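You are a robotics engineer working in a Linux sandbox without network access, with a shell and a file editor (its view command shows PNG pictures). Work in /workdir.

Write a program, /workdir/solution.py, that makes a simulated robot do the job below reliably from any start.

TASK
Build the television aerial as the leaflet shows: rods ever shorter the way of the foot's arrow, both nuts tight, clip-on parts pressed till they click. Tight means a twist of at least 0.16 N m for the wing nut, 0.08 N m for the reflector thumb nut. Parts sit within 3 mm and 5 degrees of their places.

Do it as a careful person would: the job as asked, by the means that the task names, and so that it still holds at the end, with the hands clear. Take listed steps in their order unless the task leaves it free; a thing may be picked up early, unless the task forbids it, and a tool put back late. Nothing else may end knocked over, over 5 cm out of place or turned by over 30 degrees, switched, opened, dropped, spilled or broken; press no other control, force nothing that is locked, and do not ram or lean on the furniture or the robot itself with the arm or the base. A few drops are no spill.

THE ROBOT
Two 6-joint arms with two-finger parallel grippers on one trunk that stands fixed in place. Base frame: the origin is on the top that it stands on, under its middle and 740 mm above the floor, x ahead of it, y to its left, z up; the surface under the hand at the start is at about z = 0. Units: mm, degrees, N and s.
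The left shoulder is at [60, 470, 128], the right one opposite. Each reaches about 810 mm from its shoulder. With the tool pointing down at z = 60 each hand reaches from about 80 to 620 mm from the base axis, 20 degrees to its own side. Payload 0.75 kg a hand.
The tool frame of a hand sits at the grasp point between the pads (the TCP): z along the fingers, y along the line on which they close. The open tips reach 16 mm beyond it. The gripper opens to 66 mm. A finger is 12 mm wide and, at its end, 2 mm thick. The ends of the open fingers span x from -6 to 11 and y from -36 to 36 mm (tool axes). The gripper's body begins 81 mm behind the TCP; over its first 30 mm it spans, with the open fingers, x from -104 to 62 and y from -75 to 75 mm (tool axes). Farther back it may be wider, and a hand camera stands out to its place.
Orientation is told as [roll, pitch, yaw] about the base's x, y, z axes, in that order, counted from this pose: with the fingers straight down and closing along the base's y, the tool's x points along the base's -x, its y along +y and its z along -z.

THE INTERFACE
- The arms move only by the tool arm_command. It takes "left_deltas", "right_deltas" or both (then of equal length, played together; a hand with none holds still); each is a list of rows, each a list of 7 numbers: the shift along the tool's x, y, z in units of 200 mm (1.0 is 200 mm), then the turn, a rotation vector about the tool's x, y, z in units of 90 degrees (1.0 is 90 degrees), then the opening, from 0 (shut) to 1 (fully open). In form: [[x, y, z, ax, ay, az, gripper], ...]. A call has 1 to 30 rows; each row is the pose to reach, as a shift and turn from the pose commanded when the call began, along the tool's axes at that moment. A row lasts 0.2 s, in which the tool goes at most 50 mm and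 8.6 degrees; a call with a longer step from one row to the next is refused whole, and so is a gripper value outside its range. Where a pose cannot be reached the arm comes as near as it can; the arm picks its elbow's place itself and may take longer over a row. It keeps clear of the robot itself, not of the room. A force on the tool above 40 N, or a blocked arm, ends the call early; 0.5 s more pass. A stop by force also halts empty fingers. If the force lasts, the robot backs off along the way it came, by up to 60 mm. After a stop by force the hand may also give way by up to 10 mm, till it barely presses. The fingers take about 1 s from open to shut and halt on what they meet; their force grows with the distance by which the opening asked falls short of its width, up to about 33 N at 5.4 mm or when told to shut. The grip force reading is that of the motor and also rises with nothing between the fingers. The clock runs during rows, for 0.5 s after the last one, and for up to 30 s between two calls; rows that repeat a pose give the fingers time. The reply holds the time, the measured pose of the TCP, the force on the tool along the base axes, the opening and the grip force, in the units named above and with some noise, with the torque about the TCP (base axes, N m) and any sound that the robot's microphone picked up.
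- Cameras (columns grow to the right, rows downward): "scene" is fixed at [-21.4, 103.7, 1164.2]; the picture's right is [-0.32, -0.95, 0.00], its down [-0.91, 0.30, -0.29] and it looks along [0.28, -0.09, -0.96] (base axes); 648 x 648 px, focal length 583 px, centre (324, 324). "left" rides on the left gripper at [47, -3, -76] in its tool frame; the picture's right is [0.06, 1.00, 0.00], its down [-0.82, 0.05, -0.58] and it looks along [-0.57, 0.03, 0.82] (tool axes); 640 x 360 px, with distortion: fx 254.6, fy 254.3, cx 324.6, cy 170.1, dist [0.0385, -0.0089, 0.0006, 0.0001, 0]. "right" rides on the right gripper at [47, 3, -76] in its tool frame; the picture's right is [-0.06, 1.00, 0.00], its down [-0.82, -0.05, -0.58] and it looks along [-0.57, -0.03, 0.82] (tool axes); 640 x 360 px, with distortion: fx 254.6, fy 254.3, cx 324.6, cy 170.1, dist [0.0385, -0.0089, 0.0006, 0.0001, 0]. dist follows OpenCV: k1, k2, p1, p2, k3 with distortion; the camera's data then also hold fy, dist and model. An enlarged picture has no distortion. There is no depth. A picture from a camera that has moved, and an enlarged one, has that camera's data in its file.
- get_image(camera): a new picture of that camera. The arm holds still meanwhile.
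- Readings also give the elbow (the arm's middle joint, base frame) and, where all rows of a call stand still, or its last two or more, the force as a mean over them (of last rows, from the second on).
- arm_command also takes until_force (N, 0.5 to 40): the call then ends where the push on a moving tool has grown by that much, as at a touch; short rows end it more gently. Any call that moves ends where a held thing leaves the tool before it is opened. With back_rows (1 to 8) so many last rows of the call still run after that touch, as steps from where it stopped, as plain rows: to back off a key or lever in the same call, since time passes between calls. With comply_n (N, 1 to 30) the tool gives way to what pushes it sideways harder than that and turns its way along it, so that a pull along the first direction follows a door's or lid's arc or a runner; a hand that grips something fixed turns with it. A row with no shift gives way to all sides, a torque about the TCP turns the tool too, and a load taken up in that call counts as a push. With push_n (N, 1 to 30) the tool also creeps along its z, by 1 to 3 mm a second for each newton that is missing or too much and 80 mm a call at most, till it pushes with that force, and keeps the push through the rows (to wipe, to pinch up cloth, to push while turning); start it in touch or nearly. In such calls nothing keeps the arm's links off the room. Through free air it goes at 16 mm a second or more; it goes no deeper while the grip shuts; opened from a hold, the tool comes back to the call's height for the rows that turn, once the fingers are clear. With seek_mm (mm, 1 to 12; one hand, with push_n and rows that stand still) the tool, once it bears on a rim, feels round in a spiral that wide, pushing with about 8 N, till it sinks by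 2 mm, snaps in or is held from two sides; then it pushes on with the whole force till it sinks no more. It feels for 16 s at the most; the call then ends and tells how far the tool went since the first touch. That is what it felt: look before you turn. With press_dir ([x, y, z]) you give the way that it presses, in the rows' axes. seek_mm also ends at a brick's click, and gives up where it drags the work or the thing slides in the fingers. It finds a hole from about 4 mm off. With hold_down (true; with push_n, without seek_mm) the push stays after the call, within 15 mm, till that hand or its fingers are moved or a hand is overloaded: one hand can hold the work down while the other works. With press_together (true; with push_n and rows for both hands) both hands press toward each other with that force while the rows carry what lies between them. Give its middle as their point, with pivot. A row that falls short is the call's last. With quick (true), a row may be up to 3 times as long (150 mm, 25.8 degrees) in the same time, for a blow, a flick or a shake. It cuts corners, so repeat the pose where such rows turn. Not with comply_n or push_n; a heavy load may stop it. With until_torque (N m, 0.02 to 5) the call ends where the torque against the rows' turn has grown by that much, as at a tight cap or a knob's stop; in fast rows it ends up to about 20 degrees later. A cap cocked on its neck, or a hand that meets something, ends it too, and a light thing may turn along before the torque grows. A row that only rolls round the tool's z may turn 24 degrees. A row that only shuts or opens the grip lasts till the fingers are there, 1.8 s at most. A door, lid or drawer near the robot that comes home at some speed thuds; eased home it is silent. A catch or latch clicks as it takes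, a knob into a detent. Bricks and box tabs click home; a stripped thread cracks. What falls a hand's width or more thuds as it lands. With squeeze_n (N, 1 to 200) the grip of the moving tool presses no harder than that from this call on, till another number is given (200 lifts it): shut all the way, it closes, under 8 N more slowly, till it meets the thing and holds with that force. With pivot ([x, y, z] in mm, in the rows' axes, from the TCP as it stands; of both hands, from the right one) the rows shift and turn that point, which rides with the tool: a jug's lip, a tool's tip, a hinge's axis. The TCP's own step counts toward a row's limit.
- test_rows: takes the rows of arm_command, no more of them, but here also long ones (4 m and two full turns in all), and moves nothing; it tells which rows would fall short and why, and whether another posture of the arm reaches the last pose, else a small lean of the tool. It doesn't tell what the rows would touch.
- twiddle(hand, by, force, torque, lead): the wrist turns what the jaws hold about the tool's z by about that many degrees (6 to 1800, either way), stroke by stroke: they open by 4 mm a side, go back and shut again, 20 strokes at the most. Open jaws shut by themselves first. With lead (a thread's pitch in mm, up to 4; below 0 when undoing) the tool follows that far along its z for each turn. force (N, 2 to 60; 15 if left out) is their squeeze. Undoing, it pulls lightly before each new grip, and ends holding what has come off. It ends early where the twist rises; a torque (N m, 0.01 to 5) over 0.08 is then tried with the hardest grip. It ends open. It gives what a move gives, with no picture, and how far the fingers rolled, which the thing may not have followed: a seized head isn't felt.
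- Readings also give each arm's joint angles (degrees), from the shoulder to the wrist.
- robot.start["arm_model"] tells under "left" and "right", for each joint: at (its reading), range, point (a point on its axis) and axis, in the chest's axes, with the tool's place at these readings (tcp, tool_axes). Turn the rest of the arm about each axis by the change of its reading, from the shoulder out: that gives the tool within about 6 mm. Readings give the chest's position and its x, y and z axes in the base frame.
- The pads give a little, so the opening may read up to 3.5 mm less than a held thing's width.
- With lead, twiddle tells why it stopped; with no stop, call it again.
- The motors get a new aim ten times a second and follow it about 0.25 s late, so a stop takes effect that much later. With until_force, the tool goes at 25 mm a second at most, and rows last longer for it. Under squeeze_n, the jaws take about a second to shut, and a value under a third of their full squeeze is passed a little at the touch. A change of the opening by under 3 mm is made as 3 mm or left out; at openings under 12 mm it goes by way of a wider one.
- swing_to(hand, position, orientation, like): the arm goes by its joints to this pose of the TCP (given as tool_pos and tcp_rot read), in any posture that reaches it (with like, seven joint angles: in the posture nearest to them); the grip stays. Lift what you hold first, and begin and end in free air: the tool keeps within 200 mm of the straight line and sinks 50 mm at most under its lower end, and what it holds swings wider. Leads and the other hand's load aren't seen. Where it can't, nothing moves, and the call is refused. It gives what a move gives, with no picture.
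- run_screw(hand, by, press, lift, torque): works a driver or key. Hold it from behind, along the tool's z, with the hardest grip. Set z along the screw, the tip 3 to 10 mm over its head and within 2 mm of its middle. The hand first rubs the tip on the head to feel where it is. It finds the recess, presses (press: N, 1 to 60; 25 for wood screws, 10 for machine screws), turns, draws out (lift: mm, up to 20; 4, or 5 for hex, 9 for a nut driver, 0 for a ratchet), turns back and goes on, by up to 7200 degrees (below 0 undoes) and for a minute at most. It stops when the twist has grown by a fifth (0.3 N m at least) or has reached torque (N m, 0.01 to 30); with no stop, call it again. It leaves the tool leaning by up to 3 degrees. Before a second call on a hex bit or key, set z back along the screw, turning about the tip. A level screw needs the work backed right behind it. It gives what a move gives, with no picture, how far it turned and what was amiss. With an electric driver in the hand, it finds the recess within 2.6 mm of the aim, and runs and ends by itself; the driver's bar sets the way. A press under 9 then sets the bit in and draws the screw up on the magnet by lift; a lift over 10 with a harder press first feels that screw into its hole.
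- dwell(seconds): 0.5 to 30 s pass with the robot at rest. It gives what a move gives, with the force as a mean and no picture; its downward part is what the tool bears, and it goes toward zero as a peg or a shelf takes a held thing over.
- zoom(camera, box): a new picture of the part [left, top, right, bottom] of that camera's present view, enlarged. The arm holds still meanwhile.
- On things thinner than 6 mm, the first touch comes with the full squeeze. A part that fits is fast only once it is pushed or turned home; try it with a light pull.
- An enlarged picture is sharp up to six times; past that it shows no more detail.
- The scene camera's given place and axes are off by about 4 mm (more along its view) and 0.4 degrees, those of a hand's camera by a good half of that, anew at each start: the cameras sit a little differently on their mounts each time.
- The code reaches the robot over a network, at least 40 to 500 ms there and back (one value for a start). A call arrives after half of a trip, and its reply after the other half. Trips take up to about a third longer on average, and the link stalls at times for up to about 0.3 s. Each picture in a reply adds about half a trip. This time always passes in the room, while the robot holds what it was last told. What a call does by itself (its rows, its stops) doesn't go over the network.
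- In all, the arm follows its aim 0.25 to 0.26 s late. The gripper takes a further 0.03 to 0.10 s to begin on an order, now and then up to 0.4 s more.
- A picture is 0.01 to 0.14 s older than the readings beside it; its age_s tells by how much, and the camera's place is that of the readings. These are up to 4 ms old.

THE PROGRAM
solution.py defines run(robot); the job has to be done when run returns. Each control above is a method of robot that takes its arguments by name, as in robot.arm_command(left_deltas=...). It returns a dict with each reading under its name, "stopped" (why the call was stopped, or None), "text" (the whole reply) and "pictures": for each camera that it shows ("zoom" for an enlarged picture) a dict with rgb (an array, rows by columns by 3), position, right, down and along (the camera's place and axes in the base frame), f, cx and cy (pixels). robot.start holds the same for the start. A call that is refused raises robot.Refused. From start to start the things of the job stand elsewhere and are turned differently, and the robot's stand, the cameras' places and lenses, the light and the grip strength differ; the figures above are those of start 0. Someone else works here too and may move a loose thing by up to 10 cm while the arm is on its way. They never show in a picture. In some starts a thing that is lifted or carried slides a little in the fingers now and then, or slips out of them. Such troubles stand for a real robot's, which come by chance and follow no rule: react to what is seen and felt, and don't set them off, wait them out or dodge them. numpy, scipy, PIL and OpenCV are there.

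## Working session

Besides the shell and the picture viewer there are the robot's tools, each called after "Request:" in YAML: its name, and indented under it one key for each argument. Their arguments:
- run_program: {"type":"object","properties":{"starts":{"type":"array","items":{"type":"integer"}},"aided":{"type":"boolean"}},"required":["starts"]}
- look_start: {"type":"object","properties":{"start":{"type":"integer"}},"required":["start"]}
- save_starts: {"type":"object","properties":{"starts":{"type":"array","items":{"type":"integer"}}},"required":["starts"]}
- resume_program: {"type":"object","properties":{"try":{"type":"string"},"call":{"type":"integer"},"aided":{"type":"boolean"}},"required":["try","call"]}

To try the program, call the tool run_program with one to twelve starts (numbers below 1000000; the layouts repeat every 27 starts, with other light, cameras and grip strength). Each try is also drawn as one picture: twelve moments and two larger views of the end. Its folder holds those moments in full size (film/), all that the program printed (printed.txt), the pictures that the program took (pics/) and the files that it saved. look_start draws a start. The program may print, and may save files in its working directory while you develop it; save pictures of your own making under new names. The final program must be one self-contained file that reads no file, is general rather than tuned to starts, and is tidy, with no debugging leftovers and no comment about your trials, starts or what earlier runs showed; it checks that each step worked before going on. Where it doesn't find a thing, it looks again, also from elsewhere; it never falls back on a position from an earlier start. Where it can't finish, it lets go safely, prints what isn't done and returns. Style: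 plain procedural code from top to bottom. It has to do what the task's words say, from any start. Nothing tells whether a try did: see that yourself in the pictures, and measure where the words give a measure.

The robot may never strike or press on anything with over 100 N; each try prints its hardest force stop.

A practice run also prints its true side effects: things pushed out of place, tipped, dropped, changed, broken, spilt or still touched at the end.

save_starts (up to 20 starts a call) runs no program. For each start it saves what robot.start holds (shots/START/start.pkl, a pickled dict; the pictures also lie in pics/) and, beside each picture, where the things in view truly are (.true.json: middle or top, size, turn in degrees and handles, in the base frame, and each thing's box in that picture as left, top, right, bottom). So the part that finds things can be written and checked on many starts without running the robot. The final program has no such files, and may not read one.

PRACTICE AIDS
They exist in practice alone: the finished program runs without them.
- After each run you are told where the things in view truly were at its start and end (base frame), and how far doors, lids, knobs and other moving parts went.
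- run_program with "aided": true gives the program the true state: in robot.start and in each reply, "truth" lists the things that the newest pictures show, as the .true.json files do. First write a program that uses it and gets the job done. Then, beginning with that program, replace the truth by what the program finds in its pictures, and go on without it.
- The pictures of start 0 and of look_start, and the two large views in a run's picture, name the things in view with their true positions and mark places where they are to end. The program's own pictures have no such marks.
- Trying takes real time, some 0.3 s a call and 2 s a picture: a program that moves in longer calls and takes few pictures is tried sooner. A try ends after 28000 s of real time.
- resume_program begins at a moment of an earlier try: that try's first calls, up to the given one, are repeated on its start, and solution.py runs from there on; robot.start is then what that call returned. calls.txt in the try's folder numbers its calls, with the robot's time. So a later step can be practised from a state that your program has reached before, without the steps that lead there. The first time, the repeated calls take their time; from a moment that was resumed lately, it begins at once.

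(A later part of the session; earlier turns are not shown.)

```bash
cd /workdir && cat src/40_space.py src/50_arm.py src/60_look.py
```

```text
# ---------------------------------------------------------------- the room, and what would touch what

WORLD = {}                             # name -> body, for all that stands on the bench
ARM = {hand: {} for hand in HANDS}     # what is known of each arm
FINGERS = {s: make_shape(finger_pieces(s, FINGER_HULL)) for s in (1, -1)}
FINGERS_SEEN = {s: make_shape(finger_pieces(s, FINGER_AS_SEEN)) for s in (1, -1)}
FINGERTIPS = {s: make_shape(finger_pieces(s, FINGER_AS_SEEN[:2])) for s in (1, -1)}
PALM = make_shape([block(46, 152, (-108, -70), "black"), block((20, 57), 26, (-88, -66), "black"),
                   block((-105, -20), 54, (-132, -90), "black"), post(0, -235, -105, 76, "black", sides=8)], 5.0)
UPPER_LINK = make_shape([tube((0, 0, 60), (0, 0, 300), 84, "black", sides=8),
                         tube((-20, 0, 300), (100, 0, 300), 100, "black", sides=8)], 15.0)
LOWER_LINK = make_shape([tube((0, 0, 0), (0, 0, 215), 70, "black", sides=8)], 10.0)
ARM_BASE = make_shape([post(0, 0, 14, 220, "black", sides=8), post(0, 14, 80, 144, "black", sides=8),
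                       post(0, 80, 165, 130, "black", sides=8), block((-195, -60), 105, (0, 78), "black")], 5.0)
TRUNK = make_shape([post(0, 0, 55, 115, "black", sides=8), tube((0, 0, 30), (-150, 0, 760), 70, "black", sides=8)], 10.0)
WALLS = make_shape([block((-900, -835), (-700, 500), (0, 900), "white"), block(1800, (440, 500), (0, 900), "white")], 100.0)


def body_at(T, shape, **more):
    return {"T": T, "shape": shape, **more}


def robot_stands():
    stands = {hand: small_pose(ARM[hand]["model"][9:15]) for hand in HANDS}
    return [body_at(stands["left"], TRUNK)] + [body_at(T @ pose(SHOULDER[hand] * [1, 1, 0]), ARM_BASE) for hand, T in stands.items()]


def fixtures():
    """What stands in the way besides the things on the bench."""
    return robot_stands() + ([body_at(WORLD["board"]["T"], WALLS)] if "board" in WORLD else [])


def finger_bodies(T, width, shapes=FINGERS):
    return [body_at(T @ pose(EY * s * width / 2), shape) for s, shape in shapes.items()]


def link_bodies(hand, q):
    model = ARM[hand]["model"]
    stand, frames = small_pose(model[9:15]), links(hand, q + joint_errors(model, q))
    return [body_at(stand @ frames[1], UPPER_LINK), body_at(stand @ frames[2], LOWER_LINK)]


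def arm_bodies(hand):
    """The arm as it stands now, without what it holds."""
    arm = ARM[hand]
    return finger_bodies(arm["T"], arm["width"]) + [body_at(arm["T"], PALM)] + link_bodies(hand, arm["q"])


def standing(*but):
    """The things on the bench that no hand holds, but for the named ones."""
    held = [arm["held"] for arm in ARM.values()]
    return [body for name, body in WORLD.items() if name not in but and name not in held]


def middle(body):
    return apply(body["T"], body["shape"]["centre"])


def lowest(body):
    return (body["shape"]["corners"] @ body["T"][2, :3]).min() + body["T"][2, 3]


def clearance(movers, obstacles, enough):
    """The least gap between the two lists of bodies (below zero: overlap), told up to enough."""
    least = enough
    if not obstacles:
        return least
    centres = np.array([middle(b) for b in obstacles])
    radii = np.array([b["shape"]["radius"] for b in obstacles])
    for mover in movers:
        apart = np.linalg.norm(centres - middle(mover), axis=1) - radii - mover["shape"]["radius"]
        for i in np.flatnonzero(apart < enough):
            for a, b in ((mover, obstacles[i]), (obstacles[i], mover)):
                shape, reach = b["shape"], max(least, 0)
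                points = apply(inv(b["T"]) @ a["T"], a["shape"]["probes"])
                points = points[np.all((points > shape["low"] - reach) & (points < shape["high"] + reach), 1)]
                if len(points):
                    least = min(least, depth_outside(shape, points).min())
    return least


def hand_fits(hand, T, width, obstacles, margin, bulk=None):
    """Whether the fingers at T keep the margin, and the rest of the arm a wider one."""
    bulk = margin + 6 if bulk is None else bulk
    q = joints_for(hand, T)
    fingers, palm, (upper, lower) = finger_bodies(T, width), body_at(T, PALM), link_bodies(hand, q)
    return (joint_room(q) > 0 and min(map(lowest, fingers)) > min(margin, 0.8) and lowest(palm) > bulk
            and clearance(fingers, obstacles, margin) >= margin and clearance([palm], obstacles, bulk) >= bulk
            and clearance([upper, lower], [b for b in obstacles if b["shape"] is not ARM_BASE], bulk) >= bulk
            and (q[4] < 60 or clearance([palm], [lower], 5) >= 5) and (q[2] < 130 or clearance([palm], [upper], 5) >= 5))


# ---------------------------------------------------------------- moving the arms
# Poses are true ones in the room; joint angles are as the motors read them.

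RIG = {}
FULL_WIDTH = 66.0
PAD = np.array([3.0, 0.0, 16.0])   # the middle of the fingers' ends, in the tool's frame
REST = np.array([-8.0, -42.0, 122.0, 0.0, 95.0, 0.0])
STIFFNESS = np.array([43.0, 265.0, 227.0, 10.0, 37.0, 10.4])  # N m per radian
MODEL_SPREAD = np.array([3.0] * 6 + [0.5] * 3 + [12, 12, 2, 0.2, 0.2, 0.4] + [2, 2, 2, 0.3, 0.3, 0.3])


class Trouble(Exception):
    """A step has not worked."""


def small_pose(six):
    return pose(six[:3], cv2.Rodrigues(np.radians(six[3:]))[0])


def joint_errors(model, q):
    """What the joints truly stand at beyond their readings: a fixed part, and a droop under the arm's weight."""
    upper, fore = np.sin(np.radians(q[..., 1] + 11)), np.sin(np.radians(q[..., 1] + q[..., 2]))
    tool, none = np.sin(np.radians(q[..., 1] + q[..., 2] + q[..., 4])), np.zeros_like(upper)
    droop = [none, model[6] * (0.6 * upper + 0.4 * fore), model[7] * fore, none, model[8] * tool, none]
    return model[:6] + np.stack(droop, -1)


def modelled_pose(hand, q, model):
    return small_pose(model[9:15]) @ links(hand, q + joint_errors(model, q))[-1] @ small_pose(model[15:])


def pose_for(hand, q):
    return ARM[hand]["trim"] @ modelled_pose(hand, q, ARM[hand]["model"])


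def joints_for(hand, T):
    model = ARM[hand]["model"]
    q = posture(hand, inv(ARM[hand]["trim"] @ small_pose(model[9:15])) @ T @ inv(small_pose(model[15:])))
    return q - joint_errors(model, q - joint_errors(model, q))


def update_pose(hand):
    arm = ARM[hand]
    arm["T"] = pose_for(hand, arm["q"])
    if arm["held"]:
        WORLD[arm["held"]]["T"] = arm["T"] @ arm["grip"]


def take_readings(reply):
    RIG["reply"] = reply
    for hand, arm in ARM.items():
        arm["q"] = posture(hand, tool_pose(reply[hand + "_tool_pos"], reply[hand + "_tcp_rot"]))
        arm["width"] = reply[hand + "_grip_width"]
        arm["force"] = np.array(reply.get(hand + "_mean force", reply[hand + "_wrist_force"]))
        arm["torque"] = np.array(reply[hand + "_ft_torque"])
        update_pose(hand)
    return reply


def connect(robot):
    RIG["robot"] = robot
    for hand, arm in ARM.items():
        arm.update(model=np.zeros(len(MODEL_SPREAD)), trim=np.eye(4), held=None, among=None, opening=FULL_WIDTH, known=False,
                   bias=np.zeros(6), samples=[])
    take_readings(robot.start)
    for hand, arm in ARM.items():
        lose_command(hand)
        arm["mount"] = inv(arm["T"]) @ camera_pose(robot.start["pictures"][hand])
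    RIG["arms at start"] = arm_bodies("left") + arm_bodies("right") + fixtures()


def command_for(hand, q, way=0):
    """The command at which the joints come to rest at q, after turning this way (-1, 0 or 1 each) against friction."""
    reach = np.sin(np.radians(q[1] + 11))
    sag, sticking = np.array([0, 0.58 + 0.9 * reach, 0.37, 0, 0.05, 0]), np.array([0.17, 0.46 + 0.58 * reach, 0.37, 0.16, 0.16, 0.17])
    return q - sag - ARM[hand]["bias"] + sticking * way


def lose_command(hand):
    """After a stop or a feeling move, the arm's command is only known to be near where the arm stands."""
    arm = ARM[hand]
    arm.update(goal=arm["q"], sent=command_for(hand, arm["q"]), known=False)


def row_for(start, T, opening):
    step = inv(start) @ T
    return [*(step[:3, 3] / 200), *(rotvec(step) / (np.pi / 2)), opening / FULL_WIDTH]


def play(hand, commands, **options):
    """Sends joint commands as rows of tool poses, with rows in between where a step is too long."""
    arm = ARM[hand]
    while len(commands):
        start, rows = links(hand, arm["sent"])[-1], []
        q, T = arm["sent"], start
        while len(commands) and len(rows) < 30 and gap(start, T)[1] < 150:
            mm, degrees = gap(T, links(hand, commands[0])[-1])
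            only_roll = np.allclose(q[:5], commands[0][:5])
            parts = int(max(mm / 40, degrees / (22 if only_roll else 7.5))) + 1
            q = q + (commands[0] - q) / parts
            commands = commands[1:] if parts == 1 else commands
            T = links(hand, q)[-1]
            rows.append(row_for(start, T, arm["opening"]))
        reply = take_readings(RIG["robot"].arm_command(**{hand + "_deltas": rows}, **options))
        arm["sent"] = q
        if reply["stopped"]:
            lose_command(hand)
            raise Trouble(f"the {hand} arm was stopped: {reply['stopped']}")


def leading(hand, postures):
    """Commands that take the joints through the postures, each a little ahead by what friction holds back."""
    turned, way, commands = ARM[hand]["q"], np.zeros(6), []
    for q in postures:
        moved = np.abs(q - turned) > (0.06, 0.15, 0.15, 0.1, 0.12, 0.1)
        way, turned = np.where(moved, np.sign(q - turned), way), np.where(moved, q, turned)
        commands.append(command_for(hand, q, way))
    return commands


def follow(hand, postures, free=True):
    """Goes through the postures and eases off at the end, so that the joints do not creep on."""
    arm, commands = ARM[hand], leading(hand, postures)
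    arm["goal"] = postures[-1]
    play(hand, commands + commands[-1:] * 2 + [command_for(hand, postures[-1])])
    miss = arm["q"] - postures[-1]
    if free and arm["known"]:
        arm["bias"] = arm["bias"] + 0.1 * np.clip(miss, -0.4, 0.4)
    elif free:
        arm["sent"] = arm["sent"] + 0.6 * np.clip(miss, -1.5, 1.5)


def line_postures(hand, start, end, pace):
    mm, degrees = gap(start, end)
    count = int(max(mm, 4 * degrees) / pace) + 1
    return list(joints_for(hand, np.array([between(start, end, (i + 1) / count) for i in range(count)])))


def move(hand, T, pace=8.0, free=True):
    """Goes to T in a straight line, at pace mm a row; free tells that nothing is touched there."""
    postures = line_postures(hand, pose_for(hand, ARM[hand]["goal"]), T, pace)
    if joint_room(np.array(postures)).min() < -4:
        raise Trouble(f"the {hand} arm does not reach that far")
    follow(hand, postures, free)


def settle(hand, T, within, free=True):
    """Goes to T, and again while the fingertips miss it by more than so many mm along the tool's axes."""
    for _ in range(5):
        move(hand, T, 3.0, free)
        miss = apply(inv(T) @ ARM[hand]["T"], PAD) - PAD
        if np.all(np.abs(miss) < within):
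            break
    return miss


def set_fingers(hand, width, **options):
    arm = ARM[hand]
    arm["opening"] = float(np.clip(width, 0, FULL_WIDTH))
    play(hand, [arm["sent"]] * 2, **options)


def regain_command(hand):
    """Tells the arm anew which pose to hold, in free air."""
    arm = ARM[hand]
    q = command_for(hand, arm["q"])
    T = links(hand, q)[-1]
    try:
        reply = take_readings(RIG["robot"].swing_to(hand=hand, position=T[:3, 3].tolist(), like=np.insert(q, 2, 0).tolist(),
                                                    orientation=tool_angles(T).tolist()))
    except RIG["robot"].Refused:
        return
    arm.update(goal=arm["q"], sent=q, known=not reply["stopped"])


def guard_allows(hand, T, back):
    """Near the robot's own body, asks whether the arm would go to T, coming along its fingers from so far back."""
    if clearance(finger_bodies(T, 30) + [body_at(T, PALM)], robot_stands(), 90) >= 90:
        return True
    ends = [command_for(hand, joints_for(hand, T @ pose(-mm * EZ))) for mm in (back, -8)]
    postures = np.vstack([np.linspace(ARM[hand]["sent"], raised(hand, ends[0], 110, -50), 11), ends])
    poses = links(hand, postures)[-1]
    rows = np.array([row_for(poses[0], T, 30) for T in poses[1:]])
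    for before, row in zip(rows, rows[1:]):
        row[3:6] = min(row[3:6], row[3:6] - 4 * unit(row[3:6]), key=lambda turn: np.linalg.norm(turn - before[3:6]))
    try:
        short = RIG["robot"].test_rows(**{hand + "_deltas": rows.tolist()}).get(hand + " hand would fall short", "")
    except RIG["robot"].Refused:
        return False
    return not any(row in short.split("(")[0] for row in ("11", "12"))


def joint_line(hand, a, b, spacing):
    """Postures from a to b, so close that no part of the hand or its load goes further than spacing."""
    arm = ARM[hand]
    lever = max(110, WORLD[arm["held"]]["shape"]["radius"]) if arm["held"] else 110
    poses = links(hand, np.linspace(a, b, 5))[-1]
    length = sum(mm + lever * np.radians(degrees) for mm, degrees in map(gap, poses, poses[1:]))
    return np.linspace(a, b, int(length / spacing) + 2)[1:]


def arm_at(hand, q):
    """The fingers, the palm and the two links of the arm in this posture, and then what it holds."""
    arm, T = ARM[hand], pose_for(hand, q)
    load = [body_at(T @ arm["grip"], SHAPES[arm["held"]])] if arm["held"] else []
    return finger_bodies(T, arm["width"]) + [body_at(T, PALM)] + link_bodies(hand, q) + load


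def others_arm(hand):
    return arm_at(OTHER[hand], ARM[OTHER[hand]]["q"])


def route_is_free(hand, route, margin):
    """Whether the arm and its load keep the margin all the way; near both ends less will do."""
    arm = ARM[hand]
    obstacles, other = standing() + fixtures(), others_arm(hand)
    qs = np.vstack([joint_line(hand, a, b, 14) for a, b in zip(route, route[1:])])
    poses = pose_for(hand, qs)
    for i in np.argsort(np.arange(len(qs)) * 0.618 % 1):
        T, from_end = poses[i], 14 * min(i + 1, len(qs) - 1 - i)
        room = min(margin, 1 + 0.25 * from_end)
        mine = arm_at(hand, qs[i])
        load = mine[5:]
        if (not hand_fits(hand, T, arm["width"], obstacles, room, room) or clearance(mine, other, 2 * room) < 2 * room
                or load and (lowest(load[0]) < room or clearance(load, obstacles + mine[3:5], room) < room)):
            return False
    return True


def raised(hand, q, rise, inward):
    """The posture with the wrist higher and nearer to the shoulder, and the tool as level as it was."""
    T = links(hand, q)[-1]
    toward = unit((SHOULDER[hand] - T[:3, 3]) * [1, 1, 0])
    return np.clip(posture(hand, shifted(T, rise * EZ + inward * toward)), JOINT_RANGE[:, 0] + 1, JOINT_RANGE[:, 1] - 1)


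def find_route(hand, start, end):
    if clearance(arm_at(hand, end), others_arm(hand), 18) < 18:
        return None
    detours = [(0, 0), (50, 0), (100, 30), (160, 70), (60, 100), (220, 140), (140, 200), (120, -70)]
    ends = [[[raised(hand, q, *detour)] if any(detour) else [] for detour in detours] for q in (start, end)]
    routes = [[start] + a + b + [end] for a, b in itertools.product(*ends)]
    routes += [[start] + a + [np.r_[a[0][:5], end[5]]] + b + [end] for a, b in zip(ends[0][1:], ends[1][1:])]
    routes += [[start] + a + [np.r_[b[0][:5], start[5]]] + b + [end] for a, b in zip(ends[0][1:], ends[1][1:])]
    routes.sort(key=lambda route: np.abs(np.diff(route, axis=0))[:, :3].sum())
    for margin in (22, 10, 4):
        for route in routes:
            if route_is_free(hand, route, margin):
                return route
    return None


def try_travel(hand, T, ask_for_way=True):
    """Takes the hand through free air to T; the other arm makes way if it has to. Tells whether there is a way."""
    arm, other = ARM[hand], OTHER[hand]
    if not arm["known"]:
        regain_command(hand)
    end = joints_for(hand, T)
    if np.abs(end - arm["goal"]).max() < 0.5:
        return True
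    if np.linalg.norm(T[:3, 3] - arm["T"][:3, 3]) > 100:
        arm["trim"] = np.eye(4)
        update_pose(hand)
        end = joints_for(hand, T)
    route = find_route(hand, arm["goal"], end)
    if route is None and ask_for_way and not ARM[other]["held"] and not resting(other):
        route = try_travel(other, rest_pose(other), False) and find_route(hand, arm["goal"], end)
    if not route:
        return False
    postures = []
    for a, b in zip(route, route[1:]):
        shares = np.linspace(0, 1, len(joint_line(hand, a, b, 24 if arm["held"] else 32)) + 3)[1:]
        postures += [a + (b - a) * (0.5 - 0.5 * np.cos(np.pi * t)) for t in shares]
    follow(hand, postures)
    if np.abs(arm["q"] - end).max() > 4:
        lose_command(hand)
        raise Trouble(f"the {hand} arm has not arrived")
    return True


def travel(hand, T):
    if not try_travel(hand, T):
        raise Trouble(f"the {hand} arm has no free way")


def rest_pose(hand):
    return modelled_pose(hand, REST, ARM[hand]["model"])


def resting(hand):
    return np.abs(ARM[hand]["goal"] - REST).max() < 3


def rest(hand):
    if not resting(hand):
        travel(hand, rest_pose(hand))


# ---------------------------------------------------------------- taking pictures

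SCENE = {}   # the fixed camera
BENCH = np.array([(x, y, z) for x in (10, 620) for y in (-700, 600) for z in (0, 60)], float)


def zoom(camera, box):
    return RIG["robot"].zoom(camera=camera, box=[round(float(edge), 1) for edge in box])["pictures"]["zoom"]


def scene_view(points=BENCH, scale=3):
    """The fixed camera's view of all the points, pieced together from enlarged pictures."""
    whole, side = SCENE["picture"], 648 // scale
    centre = np.array([whole["cx"], whole["cy"]])
    pixels = project({"f": whole["f"], "centre": centre}, apply(inv(SCENE["T"]), points))
    low, high = np.clip(pixels.min(0), 0, 640).astype(int), np.clip(pixels.max(0) + 1, 8, 648).astype(int)
    hull, size = cv2.convexHull(pixels.astype(np.float32)), np.maximum(high - low, 8) * scale
    image = np.zeros((size[1], size[0], 3), np.uint8)
    for corner in itertools.product(*(np.minimum(range(a, max(b, a + 1), side), 648 - side) for a, b in zip(low, high))):
        square = np.float32(corner + side * np.array([(0, 0), (1, 0), (1, 1), (0, 1)]))
        if cv2.intersectConvexConvex(hull, square)[0] > 0:
            tile = zoom("scene", [*corner, *square[2]])
            gain = whole["f"] * scale / tile["f"]
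            shift = (centre - low) * scale - 0.5 - gain * (np.array([tile["cx"], tile["cy"]]) - 0.5)
            cv2.warpAffine(tile["rgb"], np.c_[gain * np.eye(2), np.round(shift, 2)], tuple(size.tolist()), image,
                           cv2.INTER_NEAREST, cv2.BORDER_TRANSPARENT)
    cx, cy = (centre - low) * scale
    view = make_view({"rgb": image, "f": whole["f"] * scale, "cx": cx, "cy": cy}, SCENE)
    view["blind"] = arm_bodies("left") + arm_bodies("right") + robot_stands()
    return view


def hand_camera(hand):
    arm = ARM[hand]
    return {"T": arm["T"] @ arm["mount"], "hand": hand, "q": arm["q"]}


def hand_view(camera, aim=None, size=None):
    """A hand camera's view of so many mm round the aim, or all that it sees."""
    box = [0, 0, 640, 360]
    if aim is not None:
        local = apply(inv(camera["T"]), aim)
        flat = local[:2] / max(local[2], 1)
        pixel = np.array([324.6, 170.1]) + 254.5 * flat * (1 + 0.035 * min(flat @ flat, 2))
        half = np.clip(0.5 * size * 254.5 / max(local[2], 1), 30, 180) * np.array([16 / 9, 1])
        pixel = np.clip(pixel, half, np.array([640, 360]) - half)
        box = [*(pixel - half), *(pixel + half)]
    return dict(make_view(zoom(camera["hand"], box), camera), blind=blind_spots(camera))


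def blind_spots(camera):
    """What of the robot may hide things from a hand's camera; its own fingers go with the camera."""
    arm = ARM[camera["hand"]]
    fingers = finger_bodies(inv(arm["mount"]), arm["width"], FINGERS_SEEN)
    other = arm_bodies(OTHER[camera["hand"]])
    return ([dict(body, rides=True, halo=1.0) for body in fingers]
            + [dict(body, halo=2.0) for body in other] + robot_stands())


def viewpoints(hand, aim, distances, elevations, points=()):
    """The reachable tool poses from which the hand's camera sees the aim, and as many of the points as can be."""
    arm, poses = ARM[hand], []
    rays = [inv(arm["mount"] @ pose(R=rot(EX, pitch))) for pitch in ((8, 21) if len(points) else (8,))]
    for distance, elevation, azimuth, ray in itertools.product(distances, elevations, range(0, 360, 20), rays):
        back = rot(EZ, azimuth) @ rot(EY, -elevation) @ EX
        T = frame(aim + distance * back, rot(EZ, azimuth) @ EY, -back)
        poses.append(T @ joint_turn(2, np.arange(0, 360, 30)) @ ray)
    poses = np.concatenate(poses)
    qs = joints_for(hand, poses)
    poses, qs = poses[joint_room(qs) > 3], qs[joint_room(qs) > 3]
    cost = np.abs(qs - arm["q"]) @ [1, 1, 1, 0.5, 0.5, 0.2] + 8 * np.maximum(15 - joint_room(qs), 0) + 1.5 * np.abs(qs[:, 3])
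    if len(points):
        screens = [body for body in standing() + fixtures() if np.linalg.norm(middle(body) - aim) < 120 + body["shape"]["radius"]]
        cost += [700 * (1 - seen_share(hand, T, FULL_WIDTH, points, screens)) for T in poses]
    return poses[np.argsort(cost)]


def seen_share(hand, T, width, points, screens):
    """Which share of the points the hand's camera would see with the tool at T."""
    camera = T @ ARM[hand]["mount"]
    local = apply(inv(camera), points)
    inside = np.all(np.abs(local[:, :2]) < local[:, 2:] * [1.05, 0.6], 1)
    return np.mean(inside & in_sight(camera[:3, 3], points, finger_bodies(T, width - 3, FINGERS_SEEN) + screens))


def in_sight(eye, points, bodies):
    free = np.ones(len(points), bool)
    for body in bodies:
        free &= ~hidden(points, eye, body, -0.3)
    return free


def go_and_look(hand, aim, distances=(270,), elevations=(70, 55), points=()):
    """Takes the hand to where its camera sees the aim from above. Tells whether there is such a place."""
    if ARM[hand]["opening"] < FULL_WIDTH and not ARM[hand]["held"]:
        set_fingers(hand, FULL_WIDTH)
    obstacles = standing() + fixtures()
    for T in viewpoints(hand, aim, distances, elevations, points)[:80]:
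        if (T[2, 3] > 135 and hand_fits(hand, T, FULL_WIDTH, obstacles, 30)
                and in_sight((T @ ARM[hand]["mount"])[:3, 3], np.array([aim + 30 * EZ]), fixtures()).all()
                and guard_allows(hand, T, 0) and try_travel(hand, T)):
            return True
    return False
```

```bash
cd /workdir && cat src/80_plan.py src/85_measure.py
```

```text
# ---------------------------------------------------------------- planning how a part is taken, turned and brought

STAND_OFF = 45.0                   # how far back along its fingers a hand begins and ends a grasp
LEANS = np.arange(0, 360, 10)
ALL_ROUND = [rot(EZ, angle) @ EX for angle in range(0, 180, 30)]
# A pinch: the point between the pads, the way they close, the width there, how far the tips reach past the point,
# and the most that the hand may lean when the part is fitted in this hold.
PINCHES = {"mast": [((0, 0, 60), EX, 20, 6, 60), ((0, 0, 45), EX, 20, 6, 60), ((0, 0, 60), EY, 20, 6, -1),
                    ((0, 0, 97), EY, 22, 4, 30)],
           "boom": [((0, 0, -4.5), EY, 15, 3.5, 30)] + [((x, 0, -7.5), EZ, 15, 4, 95) for x in (-75, 64)],
           "clamp": [((0, 0, -2), EY, 22, 3.5, 30), ((0, 0, -1), EX, 30, 3, -1)],
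           "wing nut": [((0, 0, 5.5), EY, 13.8, 3.5, 0)] + [((0, 0, 12.5), rot(EZ, roll) @ EX, 35.5, bite, -1)
                                                            for roll in (-16, -8, 0, 8, 16) for bite in (3.3, 4.4, 5.5)],
           "reflector": [((-34, 0, 78), EX, 12, 8, 20), ((-34, 0, 63), EY, 14.6, 4, 60), ((-10, 0, -3), EY, 22, 4, 40)],
           "thumb nut": [((0, 0, 9.5), axis, 16.1, 3, 30) for axis in ALL_ROUND],
           "dipole": [((0, 0, 17), EX, 38, 6, 30), ((0, 0, 19.5), EY, 44, 3, -1)],
           "balun": [((0, 0, 22), axis, 9.4, 4, 30) for axis in ALL_ROUND],
           "lid": [((0, 0, -2), EX, 43.1, 3.5, 30), ((0, 0, -2), EY, 49.1, 3.5, 30)],
           "cap": [((0, 0, 9.5), axis, 16, 4, 30) for axis in ALL_ROUND],
           **{colour: [((0, 0, 6.5), EX, 14, 4.5, 20)] + [((x, 0, -5), EY, 21.9, 2.5, -1) for x in (-4, 4)] for colour in RODS}}
# The ways in which a part may be put down, and by how many degrees it may be off them when it is let go.
RESTS = {"mast": ([ON_SIDE, ON_SIDE.T], 0), "boom": ([UPRIGHT], 0), "clamp": ([UPRIGHT, ON_SIDE, ON_SIDE.T, ON_END], 10),
         "wing nut": ([UPRIGHT] + [ON_SIDE @ rot(EZ, roll) for roll in (-12, 12)], 20),
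         "reflector": ([UPRIGHT], 0), "thumb nut": ([UPRIGHT, ON_SIDE], 10),
         "dipole": ([UPRIGHT], 0), "balun": ([UPRIGHT], 20), "lid": ([UPRIGHT, ON_SIDE], 0), "cap": ([UPRIGHT, ON_SIDE], 20),
         **{colour: ([UPRIGHT, ON_END, ON_END.T], 10) for colour in RODS}}
HOLDS = {}   # name -> all the ways to hold that part


def holds_of(name):
    """Every pinch at every lean and either way round, for each hand; "T" is the tool's pose in the part's frame."""
    if name not in HOLDS:
        part, holds = [body_at(np.eye(4), SHAPES[name])], []
        for (point, axis, width, bite, most), sign, lean in itertools.product(PINCHES[name], (1, -1), LEANS):
            along = rot(axis, lean) @ (EY if axis[2] else -EZ)
            T = frame(point, sign * axis, along) @ pose(bite * EZ - PAD)
            clear = all(clearance(finger_bodies(T @ pose(-back * EZ), width + 5), part, 1) >= 1 for back in (0, 8, 20))
            tips = np.array([T @ (x, s * (width / 2 + 3), PAD[2] + 0.3, 1) for x in (-2, 9.3) for s in (1, -1)])
            holds.append({"T": T, "tips": tips, "width": width, "bite": bite,
                          "clear": clear and clearance([body_at(T, PALM)], part, 4) >= 4,
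                          "fits": -along[2] >= np.cos(np.radians(max(most, 0) + 1)) and most >= 0})
        HOLDS[name] = [dict(hold, hand=hand) for hand in HANDS for hold in holds]
    return HOLDS[name]


def reach_costs(name, poses):
    """For each pose of the part and each hold, how awkward that is; infinite out of reach or too near the bench."""
    holds = holds_of(name)
    costs = np.full((len(poses), len(holds)), np.inf)
    for hand in HANDS:
        index = np.array([i for i, hold in enumerate(holds) if hold["clear"] and hold["hand"] == hand])
        tools = poses[:, None] @ np.array([holds[i]["T"] for i in index])
        rows, columns = np.nonzero(tools[..., 2, 2] < 0.1)
        tools = tools[rows, columns]
        room = np.minimum(*(joint_room(joints_for(hand, pose(rise * EZ) @ tools @ pose(-back * EZ)))
                            for rise, back in ((0, 0), (10, STAND_OFF))))
        palm = (tools[:, 2, :3] @ PALM["corners"].T).min(1) + tools[:, 2, 3]
        tips = (np.array([holds[i]["tips"] for i in index])[columns] @ poses[rows, :3].transpose(0, 2, 1)).reshape(-1, 3)
        tip = (tips[:, 2] - support_height(tips)).reshape(len(rows), -1).min(1) if len(rows) else 0
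        cost = (1.2 * np.arccos(np.minimum(-tools[:, 2, 2], 1)) + 0.15 * np.maximum(12 - room, 0)
                + 0.1 * np.maximum(25 - palm, 0) + 1.5 * np.abs(tools[:, 2, 1]))
        good = (room > 0.5) & (palm > 9) & (tip > 0.6)
        costs[rows[good], index[columns[good]]] = cost[good]
    return costs


def finger_room(name, T, hold, obstacles):
    """How far each finger can stand off the part at T while the hand comes and goes; None if it cannot."""
    tool, part = T @ hold["T"], [body_at(T, SHAPES[name])]
    for room in (6, 4, 2.5):
        width = hold["width"] + 2 * room
        if (hand_fits(hold["hand"], tool, hold["width"], obstacles, 0.6, 5)
                and all(hand_fits(hold["hand"], tool @ pose(-back * EZ), width, obstacles, 0.6 + back / 10, 5)
                        for back in (0, 10, 25, STAND_OFF))
                and clearance(finger_bodies(tool, width), part, 1) >= 1):
            return room if guard_allows(hold["hand"], tool, STAND_OFF) else None
    return None


def lifts_free(name, T, obstacles):
    """Whether the part at T can go straight up."""
    above = [body for body in obstacles if body is not WORLD["board"] and body is not WORLD["tray"]]
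    return all(clearance([body_at(shifted(T, rise * EZ), SHAPES[name])], above, 0) >= 0 for rise in (4, 8, 12, 17, 23, 30, 40))


def free_spots(name):
    """Spots of the bench with much room round them: two for both hands and two on each side."""
    grid = np.array([(x, y, 0.0) for x in range(110, 481, 15) for y in range(-510, 511, 15)])
    ring = 22 * np.array([rot(EZ, angle) @ EX for angle in range(0, 360, 45)])
    heights = support_height((grid[:, None] + ring).reshape(-1, 3)).reshape(len(grid), -1)
    grid[:, 2] = heights[:, 0]
    points = np.vstack([apply(b["T"], b["shape"]["probes"]) for b in standing(name) + robot_stands()])
    points = points[(points[:, 2] > 10) & (points[:, 2] < 250)]
    room = np.minimum(cKDTree(points[:, :2]).query(grid[:, :2])[0], 130) * (np.ptp(heights, axis=1) < 1)
    reach = np.array([np.linalg.norm((grid - SHOULDER[hand])[:, :2], axis=1) for hand in HANDS])
    spots = []
    for worth in (room - np.maximum(reach.max(0) - 490, 0), *(room - 0.4 * np.abs(r - 380) for r in reach)):
        for _ in range(2):
            spots.append(grid[np.argmax(worth)])
            worth[np.linalg.norm(grid - spots[-1], axis=1) < 70] = -np.inf
    return spots


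def bench_poses(name, rests):
    """Poses in which the part can be put down on free spots."""
    shape, poses = SHAPES[name], []
    for spot, rest, yaw in itertools.product(free_spots(name), rests, range(0, 360, 30)):
        R = rot(EZ, yaw) @ rest
        T = pose(spot - R @ (shape["centre"] * [1, 1, 1] if name != "reflector" else [-15, 0, 0]), R)
        T[2, 3] += spot[2] - lowest(body_at(T, shape))
        poses.append(T)
    return poses


def lies_free(name, T, obstacles):
    """Whether the part can be put down at T, clear of all else and on one level."""
    points = apply(T, SHAPES[name]["probes"])
    low = points[points[:, 2] < points[:, 2].min() + 12]
    return (np.ptp(support_height(low)) < 1 and lifts_free(name, T, obstacles)
            and clearance([body_at(shifted(T, 12 * EZ), SHAPES[name])], obstacles, 10) >= 10)


def best_legs(costs, first_goal, slack):
    """The cheapest way from pose 0 to a goal, as legs (from pose, hold, to pose, hold that the hand stands as there)."""
    to_go = np.where(np.arange(len(costs)) >= first_goal, 0.0, np.inf)
    holds, rounds = np.arange(costs.shape[1]), []
    for _ in range(4):
        options = costs + to_go[:, None]
        options[0] = np.inf
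        ends, value, stands = options.argmin(0), options.min(0), holds.copy()
        on_bench = options[:first_goal].argmin(0), options[:first_goal].min(0)
        for steps in range(-slack // 10, slack // 10 + 1):
            other = holds - holds % len(LEANS) + (holds + steps) % len(LEANS)
            better = on_bench[1][other] + 0.25 * steps ** 2 < value
            ends[better], stands[better] = on_bench[0][other][better], other[better]
            value[better] = on_bench[1][other][better] + 0.25 * steps ** 2
        totals = costs[:first_goal] + value
        to_go = np.r_[totals.min(1) + 3, to_go[first_goal:]]
        rounds.append((totals.argmin(1), ends, stands))
    legs, at = [], 0
    while np.isfinite(to_go[0]) and at < first_goal:
        best, ends, stands = rounds.pop()
        legs.append((at, best[at], ends[best[at]], stands[best[at]]))
        at = legs[-1][2]
    return legs


def plan(name, goals, fitting, obstacles, shunned=()):
    """The first leg of the best way to bring the part to one of the goals, by way of the bench if need be; or None."""
    holds, (rests, slack) = holds_of(name), RESTS[name]
    for between_poses in ([], None):
        poses = np.array([WORLD[name]["T"], *(bench_poses(name, rests) if between_poses is None else []), *goals])
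        costs, first_goal, rooms = reach_costs(name, poses), len(poses) - len(goals), {}
        costs[0, list(shunned)] += 2
        if fitting:
            costs[first_goal:] = np.where([hold["fits"] for hold in holds], 2 * costs[first_goal:], np.inf)
        while legs := best_legs(costs, first_goal, slack):
            stops = [stop for leg in legs for stop in (leg[:2], leg[2:]) if stop not in rooms]
            if not stops:
                at, hold, to, stands = legs[0]
                return {"name": name, "index": hold, "hold": holds[hold], "room": rooms[at, hold], "last": len(legs) == 1,
                        "to": poses[to], "stands": holds[stands], "room there": rooms[to, stands], "legs": len(legs)}
            for at, hold in dict.fromkeys(stops):
                if at > 0 and not (fitting and at >= first_goal) and not lies_free(name, poses[at], obstacles):
                    costs[at] = np.inf
                    break
                rooms[at, hold] = finger_room(name, poses[at], holds[hold], obstacles)
                costs[at, hold] += {6: 0, 4: 0.3, 2.5: 1, None: np.inf}[rooms[at, hold]]
    return None


def place_of(name, turn=0):
    parent, place = STEPS[name][:2]
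    return WORLD[parent]["T"] @ pose(place, rot(EZ, turn))


def places_of(name):
    return [place_of(name, turn) for turn in range(0, 360, STEPS[name][2])]


# ---------------------------------------------------------------- measuring from close by

FITTED = ["foot"]   # what has been built so far; each of its parts knows its "seat" on the one under it


def shows(view, body):
    local = apply(inv(view["camera"]["T"]), middle(body))
    off = np.abs(project(view, local) - view["size"] / 2) - view["size"] / 2
    return local[2] < body["shape"]["radius"] or off.max() * local[2] < 1.3 * body["shape"]["radius"] * view["f"]


def observe(views, loose=None, search=0.0):
    """Corrects the hands' poses, their grips and the aerial's pose by the views, and that of one loose part."""
    cameras = {view["camera"]["hand"]: view["camera"] for view in views}
    bodies = [body for body in WORLD.values() if any(shows(view, body) for view in views)]
    held, nodes, ties, before = [arm["held"] for arm in ARM.values()], [], [], []
    for hand, camera in cameras.items():
        arm = ARM[hand]
        nodes.append(camera)
        ties.append(tie(None, camera, 1.5, 0.4, modelled_pose(hand, arm["q"], arm["model"]) @ arm["mount"]))
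        if arm["held"]:
            pads = {"T": camera["T"] @ inv(arm["mount"]) @ pose(PAD)}
            nodes += [pads, WORLD[arm["held"]]]
            ties += [tie(camera, pads, (2, 0.5, 2), (2, 6, 2)), tie(pads, nodes[-1], 0.01, 0.01)]
    for name, body in WORLD.items():
        if name == loose:
            ties.append(resting_tie(name))
        elif name == "foot":
            ties.append(tie(None, body, (1.5, 1.5, 0.02), (0.02, 0.02, 1)))
        elif name in FITTED:
            ties.append(tie(WORLD[STEPS[name][0]], body, 0.3, 1.0 if name == "mast" else 0.6, body["seat"]))
        elif name not in held and any(body is b for b in bodies):
            ties.append(tie(None, body, 0.8, min(2, 50 / body["shape"]["radius"])))
            before.append((body, body["T"]))
        else:
            continue
        nodes.append(body)
    fit(views, bodies, nodes, ties, WORLD.values(), search, rounds=(12, 7, 4, 3), most=500)
    for body, T in before:
        body["T"] = T
    for hand, camera in cameras.items():
        arm = ARM[hand]
        tool = camera["T"] @ inv(arm["mount"])
        arm["trim"] = tool @ inv(modelled_pose(hand, arm["q"], arm["model"]))
        if arm["held"]:
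            arm["grip"] = inv(tool) @ WORLD[arm["held"]]["T"]
        update_pose(hand)


def resting_tie(name):
    """A part that lies nearly flat on one level lies quite flat there."""
    body = WORLD[name]
    T, upward = body["T"], np.argmax(np.abs(body["T"][2, :3]))
    axis, points = T[:3, upward] * np.sign(T[2, upward]), apply(T, body["shape"]["probes"])
    ground = support_height(points[points[:, 2] < points[:, 2].min() + 9])
    if name == "mast" or axis[2] < np.cos(np.radians(8 if body["shape"]["radius"] < 60 else 2)) or np.ptp(ground) > 1:
        return rest_tie(body)
    flat = pose(middle(body), rot(np.cross(axis, EZ), np.degrees(np.arccos(min(axis[2], 1))))) @ pose(-middle(body)) @ T
    rise = ground[0] - lowest(body_at(flat, body["shape"]))
    up = np.arange(3) == upward
    return tie(None, body, np.where(up, 0.4, 6), np.where(up, 10, 0.5), shifted(flat, rise * EZ)) if abs(rise) < 3 else rest_tie(body)


def part_views(camera, body):
    """Enlarged views that cover the part, and last a wide one."""
    shape = body["shape"]
    length = shape["high"] - shape["low"]
    count = int(length.max() / 110) + 1
    steps = (np.arange(count) - (count - 1) / 2)[:, None] * np.eye(3)[np.argmax(length)] * length.max() / count
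    size = np.linalg.norm(length) + 25 if count == 1 else 130
    aims = [aim for aim in apply(body["T"], shape["centre"] + steps) if unit(apply(inv(camera["T"]), aim))[2] > 0.62]
    return [hand_view(camera, aim, size) for aim in aims] + [hand_view(camera, middle(body), max(260, 2.3 * shape["radius"]))]


def like_before(name, T, before):
    """Of the poses in which the part looks as at T, the nearest to the one before; a round one has its x axis level."""
    turn = 180 if name == "wing nut" else STEPS[name][2] if name in STEPS else 360
    if name in ROUND:
        x = np.cross(T[:3, 2], EZ) if abs(T[2, 2]) < 0.9 else before[:3, 0]
        T = frame(T[:3, 3], np.cross(T[:3, 2], x), T[:3, 2])
    return min((T @ pose(R=rot(EZ, angle)) for angle in range(0, 360, max(turn, 180))), key=lambda twin: gap(twin, before)[1])


def inspect(name):
    """Looks from close by at where a loose part is thought to lie. Tells whether it is there."""
    body, known = WORLD[name], standing(name)
    aim, far, before = middle(body), 170 + 0.45 * body["shape"]["radius"], body["T"]
    points = apply(before, body["shape"]["probes"][::1 + len(body["shape"]["probes"]) // 50])
    for hand in sorted(HANDS, key=lambda hand: np.linalg.norm(aim - SHOULDER[hand])):
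        if ARM[hand]["held"] or not go_and_look(hand, aim, (far, far + 50), (65, 50), points):
            continue
        views = part_views(hand_camera(hand), body)
        whole = views[0] if len(views) == 2 else views[-1]
        observe(views, name, search=4)
        if name == "boom":
            body["T"] = best_twin(views[:-1], body, known)
            observe(views, name)
        if body["shape"]["radius"] < 60 or body["matched"] < 0.8:
            found = recognise([whole], name, [(whole, apply(before, LOOKS[name][1]))], known, also=[before, body["T"]])
            if found["score"] < 0.9 and body["matched"] < 0.8:
                del WORLD[name]
                look_for([dict(views[-1], area=(aim - 170, aim + 170))], [name])
                return False
            if found["score"] >= 0.9:
                body["T"] = found["T"]
                observe(views, name)
        body["T"] = like_before(name, body["T"], before)
        return True
    raise Trouble(f"no camera gets a look at the {name}")


def search(name):
    """Looks for a part all over the bench: with the fixed camera, and then with the hands'."""
    for hand in HANDS:
        rest(hand)
    look_for([dict(scene_view(), area=(BENCH.min(0), BENCH.max(0)))], [name])
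    aims = [np.array([x, y, 10.0]) for x in (60, 230, 400) for y in range(-680, 600, 170)]
    while aims and name not in WORLD:
        aim = aims.pop(0)
        hand = "left" if aim[1] > 0 else "right"
        if go_and_look(hand, aim, (250, 320), (75, 55)):
            look_for([dict(hand_view(hand_camera(hand), aim, 260), area=(aim - 200, aim + 200))], [name])


def locate(name):
    """Makes sure of how a loose part lies now."""
    for _ in range(8):
        if name not in WORLD:
            search(name)
        if name not in WORLD:
            break
        place = middle(WORLD[name])
        if inspect(name):
            return
        REJECTED.append((name, place))
    raise Trouble(f"the {name} is not to be found")


def station(hand, aim, subjects, coming=()):
    """Takes the free hand to where its camera sees the subjects round the aim well, and from aside of the other one."""
    obstacles = [*WORLD.values(), *fixtures(), *arm_bodies(OTHER[hand]), *coming]
    screens = [*WORLD.values(), *arm_bodies(OTHER[hand])]
    other = unit((ARM[OTHER[hand]]["T"] @ ARM[OTHER[hand]]["mount"])[:3, 3] * [1, 1, 0] - aim * [1, 1, 0])
    groups = [apply(body["T"], body["shape"]["probes"]) for body in subjects]
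    groups = [points[np.argsort(np.linalg.norm(points - aim, axis=1))[:90:2]] for points in groups]
    worth, ranked = {}, []
    for order, T in enumerate(viewpoints(hand, aim, (180, 230, 290), (15, 28, 42))):
        eye = (T @ ARM[hand]["mount"])[:3, 3]
        key = tuple(np.round(eye))
        if key not in worth:
            seen = min(in_sight(eye, points, screens).mean() for points in groups)
            aside = 1 - (unit((eye - aim) * [1, 1, 0]) @ other) ** 2
            worth[key] = (0.05 + seen) * (0.4 + aside) * (1.4 - unit(eye - aim)[2]) / (100 + np.linalg.norm(eye - aim))
        ranked.append((worth[key] / (1 + order / 1000), T))
    set_fingers(hand, FULL_WIDTH)
    for _, T in sorted(ranked, key=lambda entry: -entry[0])[:150]:
        if hand_fits(hand, T, FULL_WIDTH, obstacles, 25, 25) and guard_allows(hand, T, 0) and try_travel(hand, T):
            return
    raise Trouble(f"the {hand} camera has no place to watch from")


def close_look(aim, size=60, hands=HANDS, search=0.0):
    cameras = [hand_camera(hand) for hand in hands]
    observe([hand_view(camera, aim, zoomed) for camera in cameras for zoomed in (size, 3.5 * size)], search=search)
```

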